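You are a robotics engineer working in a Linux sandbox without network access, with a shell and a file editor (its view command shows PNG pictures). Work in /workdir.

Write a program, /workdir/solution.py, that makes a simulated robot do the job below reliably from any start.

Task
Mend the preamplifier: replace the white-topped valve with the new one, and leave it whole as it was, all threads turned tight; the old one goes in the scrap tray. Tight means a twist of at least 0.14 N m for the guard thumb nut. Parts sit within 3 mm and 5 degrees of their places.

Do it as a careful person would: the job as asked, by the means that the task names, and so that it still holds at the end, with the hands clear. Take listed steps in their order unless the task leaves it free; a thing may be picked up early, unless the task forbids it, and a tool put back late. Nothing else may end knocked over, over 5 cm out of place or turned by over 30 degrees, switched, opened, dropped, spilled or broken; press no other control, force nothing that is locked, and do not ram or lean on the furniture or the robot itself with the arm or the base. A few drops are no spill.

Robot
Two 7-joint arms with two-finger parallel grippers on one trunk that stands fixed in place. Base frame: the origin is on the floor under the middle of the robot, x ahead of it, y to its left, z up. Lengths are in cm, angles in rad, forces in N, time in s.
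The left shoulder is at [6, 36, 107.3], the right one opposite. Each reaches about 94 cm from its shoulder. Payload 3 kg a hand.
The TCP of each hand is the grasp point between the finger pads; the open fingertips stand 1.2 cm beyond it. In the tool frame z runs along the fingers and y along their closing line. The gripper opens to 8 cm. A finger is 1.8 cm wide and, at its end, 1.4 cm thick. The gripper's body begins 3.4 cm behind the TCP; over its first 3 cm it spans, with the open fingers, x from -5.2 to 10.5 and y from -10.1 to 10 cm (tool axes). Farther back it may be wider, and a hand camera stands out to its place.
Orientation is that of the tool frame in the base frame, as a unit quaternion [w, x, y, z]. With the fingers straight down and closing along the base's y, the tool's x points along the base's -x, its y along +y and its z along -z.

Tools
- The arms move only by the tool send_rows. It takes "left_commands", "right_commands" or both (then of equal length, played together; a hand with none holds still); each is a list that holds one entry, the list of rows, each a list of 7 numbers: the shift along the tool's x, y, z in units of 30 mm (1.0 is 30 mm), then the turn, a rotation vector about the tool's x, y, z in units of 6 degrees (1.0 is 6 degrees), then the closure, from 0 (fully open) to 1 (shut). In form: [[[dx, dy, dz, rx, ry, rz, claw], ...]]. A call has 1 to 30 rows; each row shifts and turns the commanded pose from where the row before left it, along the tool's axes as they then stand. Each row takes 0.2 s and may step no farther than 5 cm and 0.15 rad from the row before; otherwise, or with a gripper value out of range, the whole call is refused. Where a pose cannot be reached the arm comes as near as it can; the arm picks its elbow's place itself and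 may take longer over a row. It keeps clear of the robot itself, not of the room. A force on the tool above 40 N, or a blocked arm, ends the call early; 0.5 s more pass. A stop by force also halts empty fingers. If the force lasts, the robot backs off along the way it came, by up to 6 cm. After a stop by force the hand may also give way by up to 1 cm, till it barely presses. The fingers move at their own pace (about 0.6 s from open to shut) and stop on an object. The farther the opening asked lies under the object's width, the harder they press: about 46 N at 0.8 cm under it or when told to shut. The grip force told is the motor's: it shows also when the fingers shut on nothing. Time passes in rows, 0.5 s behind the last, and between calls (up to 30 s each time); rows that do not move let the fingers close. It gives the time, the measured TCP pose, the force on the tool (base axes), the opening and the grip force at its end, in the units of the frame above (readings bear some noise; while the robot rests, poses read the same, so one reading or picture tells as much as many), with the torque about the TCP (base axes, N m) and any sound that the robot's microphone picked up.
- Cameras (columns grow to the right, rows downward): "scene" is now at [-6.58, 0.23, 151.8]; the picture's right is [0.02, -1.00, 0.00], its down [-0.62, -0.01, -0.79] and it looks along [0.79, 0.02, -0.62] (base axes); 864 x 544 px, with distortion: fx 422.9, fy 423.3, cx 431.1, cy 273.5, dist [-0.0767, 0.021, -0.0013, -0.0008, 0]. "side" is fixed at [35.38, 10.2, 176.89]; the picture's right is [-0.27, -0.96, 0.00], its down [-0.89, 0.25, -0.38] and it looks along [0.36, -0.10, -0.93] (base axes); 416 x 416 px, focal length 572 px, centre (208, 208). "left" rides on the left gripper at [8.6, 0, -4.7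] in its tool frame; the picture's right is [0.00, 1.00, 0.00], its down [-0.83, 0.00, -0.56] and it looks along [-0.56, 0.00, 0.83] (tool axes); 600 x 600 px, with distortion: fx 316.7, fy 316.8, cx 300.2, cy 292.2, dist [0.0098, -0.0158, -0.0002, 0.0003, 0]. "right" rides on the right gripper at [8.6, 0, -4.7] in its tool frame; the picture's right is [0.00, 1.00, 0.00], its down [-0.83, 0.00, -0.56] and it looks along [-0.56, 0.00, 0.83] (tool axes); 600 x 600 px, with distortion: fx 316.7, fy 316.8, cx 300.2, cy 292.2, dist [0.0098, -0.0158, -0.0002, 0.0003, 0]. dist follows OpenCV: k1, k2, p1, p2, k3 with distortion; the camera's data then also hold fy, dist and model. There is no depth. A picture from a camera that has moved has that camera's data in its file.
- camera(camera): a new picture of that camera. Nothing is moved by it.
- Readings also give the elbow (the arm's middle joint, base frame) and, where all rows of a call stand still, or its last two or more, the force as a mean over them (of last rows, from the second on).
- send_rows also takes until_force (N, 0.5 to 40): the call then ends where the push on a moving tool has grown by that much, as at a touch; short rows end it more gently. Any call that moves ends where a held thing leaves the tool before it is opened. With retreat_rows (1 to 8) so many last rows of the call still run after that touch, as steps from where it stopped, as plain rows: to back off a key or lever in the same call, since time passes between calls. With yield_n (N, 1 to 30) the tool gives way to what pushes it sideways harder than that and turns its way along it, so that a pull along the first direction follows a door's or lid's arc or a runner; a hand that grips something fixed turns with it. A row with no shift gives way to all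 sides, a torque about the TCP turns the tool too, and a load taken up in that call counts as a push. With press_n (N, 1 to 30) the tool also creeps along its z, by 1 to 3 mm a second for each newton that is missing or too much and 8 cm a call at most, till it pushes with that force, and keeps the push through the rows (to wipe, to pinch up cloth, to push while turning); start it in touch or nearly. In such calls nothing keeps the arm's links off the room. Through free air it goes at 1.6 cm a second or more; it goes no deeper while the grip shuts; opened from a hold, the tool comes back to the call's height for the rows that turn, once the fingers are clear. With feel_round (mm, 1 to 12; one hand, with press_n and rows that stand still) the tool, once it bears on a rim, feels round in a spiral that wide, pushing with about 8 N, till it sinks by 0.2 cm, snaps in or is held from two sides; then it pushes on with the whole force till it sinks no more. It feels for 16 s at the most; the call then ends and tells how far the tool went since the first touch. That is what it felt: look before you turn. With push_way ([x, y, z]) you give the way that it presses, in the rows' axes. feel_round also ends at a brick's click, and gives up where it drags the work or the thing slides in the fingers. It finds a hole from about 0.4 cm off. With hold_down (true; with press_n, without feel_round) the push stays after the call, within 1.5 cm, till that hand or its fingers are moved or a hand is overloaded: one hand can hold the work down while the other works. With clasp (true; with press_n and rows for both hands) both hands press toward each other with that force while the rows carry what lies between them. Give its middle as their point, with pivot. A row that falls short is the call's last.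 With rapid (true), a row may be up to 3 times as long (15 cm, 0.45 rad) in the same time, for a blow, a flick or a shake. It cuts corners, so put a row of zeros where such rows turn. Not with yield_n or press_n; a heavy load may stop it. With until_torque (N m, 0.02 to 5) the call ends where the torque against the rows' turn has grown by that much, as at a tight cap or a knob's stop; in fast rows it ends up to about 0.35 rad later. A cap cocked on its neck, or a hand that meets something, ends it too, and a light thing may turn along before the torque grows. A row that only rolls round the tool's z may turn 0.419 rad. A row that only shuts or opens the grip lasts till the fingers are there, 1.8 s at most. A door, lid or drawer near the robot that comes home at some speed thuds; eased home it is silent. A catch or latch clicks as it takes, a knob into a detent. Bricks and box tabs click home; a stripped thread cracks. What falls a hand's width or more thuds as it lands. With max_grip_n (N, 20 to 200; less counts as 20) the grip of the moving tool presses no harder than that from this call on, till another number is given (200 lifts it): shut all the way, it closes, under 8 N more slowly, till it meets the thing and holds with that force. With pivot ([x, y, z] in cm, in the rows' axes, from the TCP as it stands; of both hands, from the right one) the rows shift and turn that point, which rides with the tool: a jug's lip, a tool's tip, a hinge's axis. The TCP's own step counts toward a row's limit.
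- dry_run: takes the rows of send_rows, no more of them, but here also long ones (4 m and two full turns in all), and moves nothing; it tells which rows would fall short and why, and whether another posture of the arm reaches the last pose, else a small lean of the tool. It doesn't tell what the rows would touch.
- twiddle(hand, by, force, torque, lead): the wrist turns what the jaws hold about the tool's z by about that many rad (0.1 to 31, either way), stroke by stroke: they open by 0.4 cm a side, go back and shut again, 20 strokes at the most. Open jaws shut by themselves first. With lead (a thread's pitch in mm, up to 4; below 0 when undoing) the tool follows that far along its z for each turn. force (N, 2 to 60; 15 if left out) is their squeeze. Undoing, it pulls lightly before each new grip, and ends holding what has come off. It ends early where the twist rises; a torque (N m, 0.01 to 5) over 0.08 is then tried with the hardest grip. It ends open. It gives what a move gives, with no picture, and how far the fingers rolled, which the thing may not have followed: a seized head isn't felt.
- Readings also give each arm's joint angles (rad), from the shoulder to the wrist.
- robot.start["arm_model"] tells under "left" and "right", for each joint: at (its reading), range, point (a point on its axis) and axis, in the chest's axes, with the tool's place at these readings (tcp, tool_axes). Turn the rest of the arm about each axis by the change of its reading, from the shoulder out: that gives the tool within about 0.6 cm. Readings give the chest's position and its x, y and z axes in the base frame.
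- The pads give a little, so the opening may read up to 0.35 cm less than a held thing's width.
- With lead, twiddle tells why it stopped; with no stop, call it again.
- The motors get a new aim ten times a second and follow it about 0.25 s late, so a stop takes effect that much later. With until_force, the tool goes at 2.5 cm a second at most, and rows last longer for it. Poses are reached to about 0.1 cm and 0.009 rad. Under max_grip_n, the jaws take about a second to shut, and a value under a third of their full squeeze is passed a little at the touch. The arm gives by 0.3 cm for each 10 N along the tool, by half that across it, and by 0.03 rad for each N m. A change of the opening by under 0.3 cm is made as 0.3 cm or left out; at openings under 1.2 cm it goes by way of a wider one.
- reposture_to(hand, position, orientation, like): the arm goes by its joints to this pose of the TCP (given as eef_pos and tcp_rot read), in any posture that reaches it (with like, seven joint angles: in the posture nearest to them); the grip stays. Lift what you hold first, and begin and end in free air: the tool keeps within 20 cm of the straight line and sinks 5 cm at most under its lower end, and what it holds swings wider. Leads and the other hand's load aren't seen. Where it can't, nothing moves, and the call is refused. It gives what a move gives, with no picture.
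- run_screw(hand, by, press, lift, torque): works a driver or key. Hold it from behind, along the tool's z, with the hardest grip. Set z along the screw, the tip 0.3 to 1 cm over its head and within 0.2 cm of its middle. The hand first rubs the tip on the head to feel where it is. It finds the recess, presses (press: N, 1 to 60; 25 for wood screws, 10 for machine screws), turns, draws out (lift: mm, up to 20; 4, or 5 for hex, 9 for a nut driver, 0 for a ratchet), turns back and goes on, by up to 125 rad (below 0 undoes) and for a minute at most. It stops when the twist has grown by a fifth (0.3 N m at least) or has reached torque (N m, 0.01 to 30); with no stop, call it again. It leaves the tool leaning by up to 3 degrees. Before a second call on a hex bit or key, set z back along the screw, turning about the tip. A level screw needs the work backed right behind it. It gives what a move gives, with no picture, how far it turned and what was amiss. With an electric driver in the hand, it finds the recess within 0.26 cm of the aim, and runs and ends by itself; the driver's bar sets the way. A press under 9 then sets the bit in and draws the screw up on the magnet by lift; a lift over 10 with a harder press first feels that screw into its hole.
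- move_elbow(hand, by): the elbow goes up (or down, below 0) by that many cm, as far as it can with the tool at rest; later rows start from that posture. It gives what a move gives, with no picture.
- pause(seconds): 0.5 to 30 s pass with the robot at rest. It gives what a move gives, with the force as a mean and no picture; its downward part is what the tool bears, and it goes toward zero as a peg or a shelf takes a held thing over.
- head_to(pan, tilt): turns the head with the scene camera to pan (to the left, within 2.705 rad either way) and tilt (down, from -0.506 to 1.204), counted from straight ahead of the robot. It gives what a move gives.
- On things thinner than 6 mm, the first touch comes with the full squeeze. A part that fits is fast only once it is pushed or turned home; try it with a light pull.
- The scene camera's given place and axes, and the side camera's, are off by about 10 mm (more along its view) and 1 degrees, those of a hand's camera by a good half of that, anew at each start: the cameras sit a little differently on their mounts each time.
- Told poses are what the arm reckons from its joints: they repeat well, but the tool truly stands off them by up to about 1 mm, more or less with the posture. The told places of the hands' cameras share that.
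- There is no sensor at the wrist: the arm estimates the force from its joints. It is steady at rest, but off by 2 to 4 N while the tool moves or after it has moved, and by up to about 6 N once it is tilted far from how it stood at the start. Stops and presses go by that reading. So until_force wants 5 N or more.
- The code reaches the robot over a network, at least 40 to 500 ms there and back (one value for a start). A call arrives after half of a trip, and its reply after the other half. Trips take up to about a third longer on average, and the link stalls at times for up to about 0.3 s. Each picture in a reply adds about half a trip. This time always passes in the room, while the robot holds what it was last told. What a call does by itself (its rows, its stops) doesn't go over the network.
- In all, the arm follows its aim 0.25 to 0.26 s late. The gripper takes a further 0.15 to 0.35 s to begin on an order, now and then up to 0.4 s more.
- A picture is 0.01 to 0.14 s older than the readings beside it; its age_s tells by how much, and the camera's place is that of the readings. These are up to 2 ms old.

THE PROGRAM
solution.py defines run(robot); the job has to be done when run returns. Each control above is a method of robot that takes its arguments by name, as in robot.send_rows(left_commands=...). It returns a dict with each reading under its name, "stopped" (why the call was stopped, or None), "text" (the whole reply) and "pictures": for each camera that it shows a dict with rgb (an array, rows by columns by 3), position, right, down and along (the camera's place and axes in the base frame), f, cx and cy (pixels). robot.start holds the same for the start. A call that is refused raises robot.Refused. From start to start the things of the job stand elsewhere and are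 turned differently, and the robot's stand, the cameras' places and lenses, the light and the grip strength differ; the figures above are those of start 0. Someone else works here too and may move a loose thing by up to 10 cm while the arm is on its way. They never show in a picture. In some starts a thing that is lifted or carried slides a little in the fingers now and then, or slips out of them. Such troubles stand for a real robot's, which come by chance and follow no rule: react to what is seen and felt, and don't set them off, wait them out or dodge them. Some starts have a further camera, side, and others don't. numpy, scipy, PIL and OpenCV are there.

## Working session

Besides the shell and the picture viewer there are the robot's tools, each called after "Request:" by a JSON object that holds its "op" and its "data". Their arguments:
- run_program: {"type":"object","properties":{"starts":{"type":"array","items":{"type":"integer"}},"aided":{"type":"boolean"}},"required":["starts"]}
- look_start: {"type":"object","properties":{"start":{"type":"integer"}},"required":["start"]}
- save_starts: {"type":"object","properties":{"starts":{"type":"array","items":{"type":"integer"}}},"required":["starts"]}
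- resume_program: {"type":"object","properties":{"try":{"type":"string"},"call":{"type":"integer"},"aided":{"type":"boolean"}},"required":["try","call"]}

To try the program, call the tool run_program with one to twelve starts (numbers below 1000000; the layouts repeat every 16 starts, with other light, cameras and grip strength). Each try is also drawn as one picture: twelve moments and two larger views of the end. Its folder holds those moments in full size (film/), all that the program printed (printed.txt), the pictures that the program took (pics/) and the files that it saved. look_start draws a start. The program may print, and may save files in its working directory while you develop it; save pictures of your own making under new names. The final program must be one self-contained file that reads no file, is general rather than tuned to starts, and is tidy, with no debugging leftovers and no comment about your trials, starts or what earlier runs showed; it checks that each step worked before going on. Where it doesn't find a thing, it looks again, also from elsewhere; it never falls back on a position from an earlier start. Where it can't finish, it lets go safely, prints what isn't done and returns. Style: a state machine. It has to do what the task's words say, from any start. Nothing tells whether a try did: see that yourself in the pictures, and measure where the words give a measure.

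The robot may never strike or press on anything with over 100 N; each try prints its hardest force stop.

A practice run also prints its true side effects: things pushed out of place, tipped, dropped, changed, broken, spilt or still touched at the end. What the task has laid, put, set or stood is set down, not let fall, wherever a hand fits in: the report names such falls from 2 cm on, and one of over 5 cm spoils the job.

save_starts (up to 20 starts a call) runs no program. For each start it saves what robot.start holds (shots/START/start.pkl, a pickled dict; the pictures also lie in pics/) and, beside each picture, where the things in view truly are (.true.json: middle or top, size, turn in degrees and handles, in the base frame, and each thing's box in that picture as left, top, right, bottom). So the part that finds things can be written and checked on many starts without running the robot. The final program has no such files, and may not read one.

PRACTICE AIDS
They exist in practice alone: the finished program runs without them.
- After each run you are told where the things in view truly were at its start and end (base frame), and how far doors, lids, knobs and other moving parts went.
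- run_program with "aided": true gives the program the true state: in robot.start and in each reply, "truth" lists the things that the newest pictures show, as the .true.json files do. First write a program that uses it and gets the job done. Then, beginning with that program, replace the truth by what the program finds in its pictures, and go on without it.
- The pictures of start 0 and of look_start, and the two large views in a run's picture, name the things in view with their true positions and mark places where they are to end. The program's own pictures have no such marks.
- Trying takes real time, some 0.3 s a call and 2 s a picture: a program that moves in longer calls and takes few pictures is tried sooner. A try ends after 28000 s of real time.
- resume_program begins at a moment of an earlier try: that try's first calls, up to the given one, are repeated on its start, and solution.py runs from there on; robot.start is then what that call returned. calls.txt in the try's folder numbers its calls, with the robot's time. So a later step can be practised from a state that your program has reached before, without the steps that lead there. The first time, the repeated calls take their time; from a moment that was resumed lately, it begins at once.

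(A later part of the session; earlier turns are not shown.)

View /tmp/ends054.png

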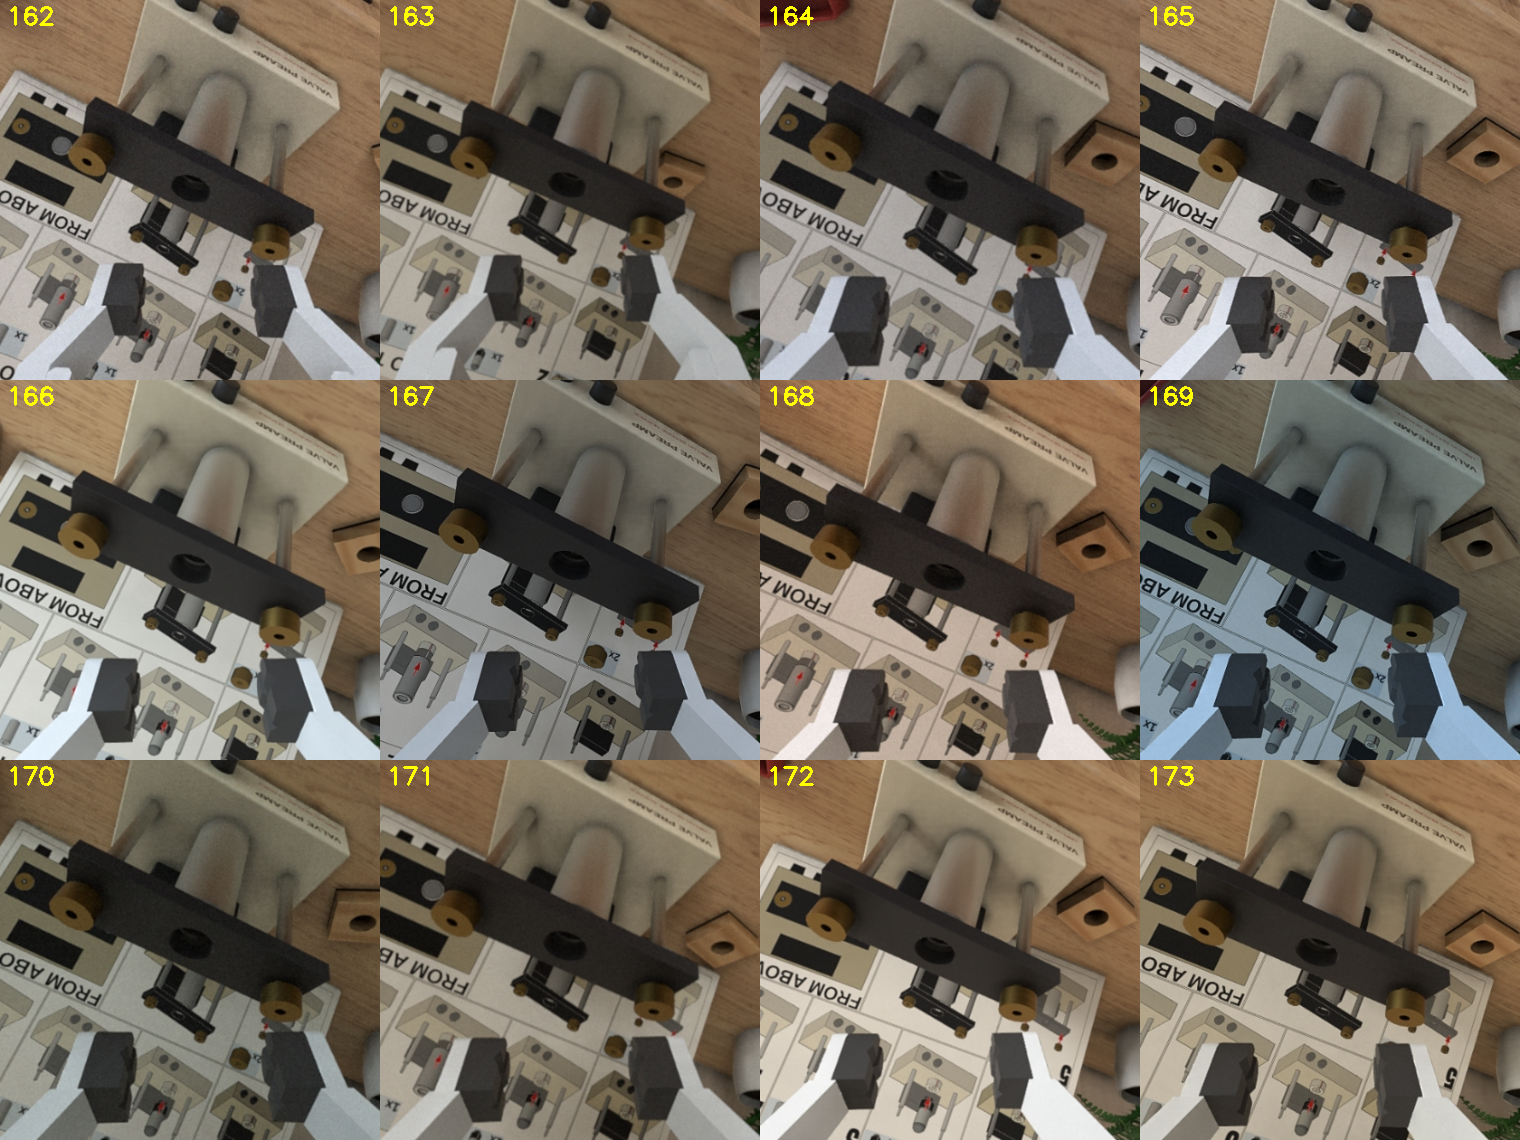

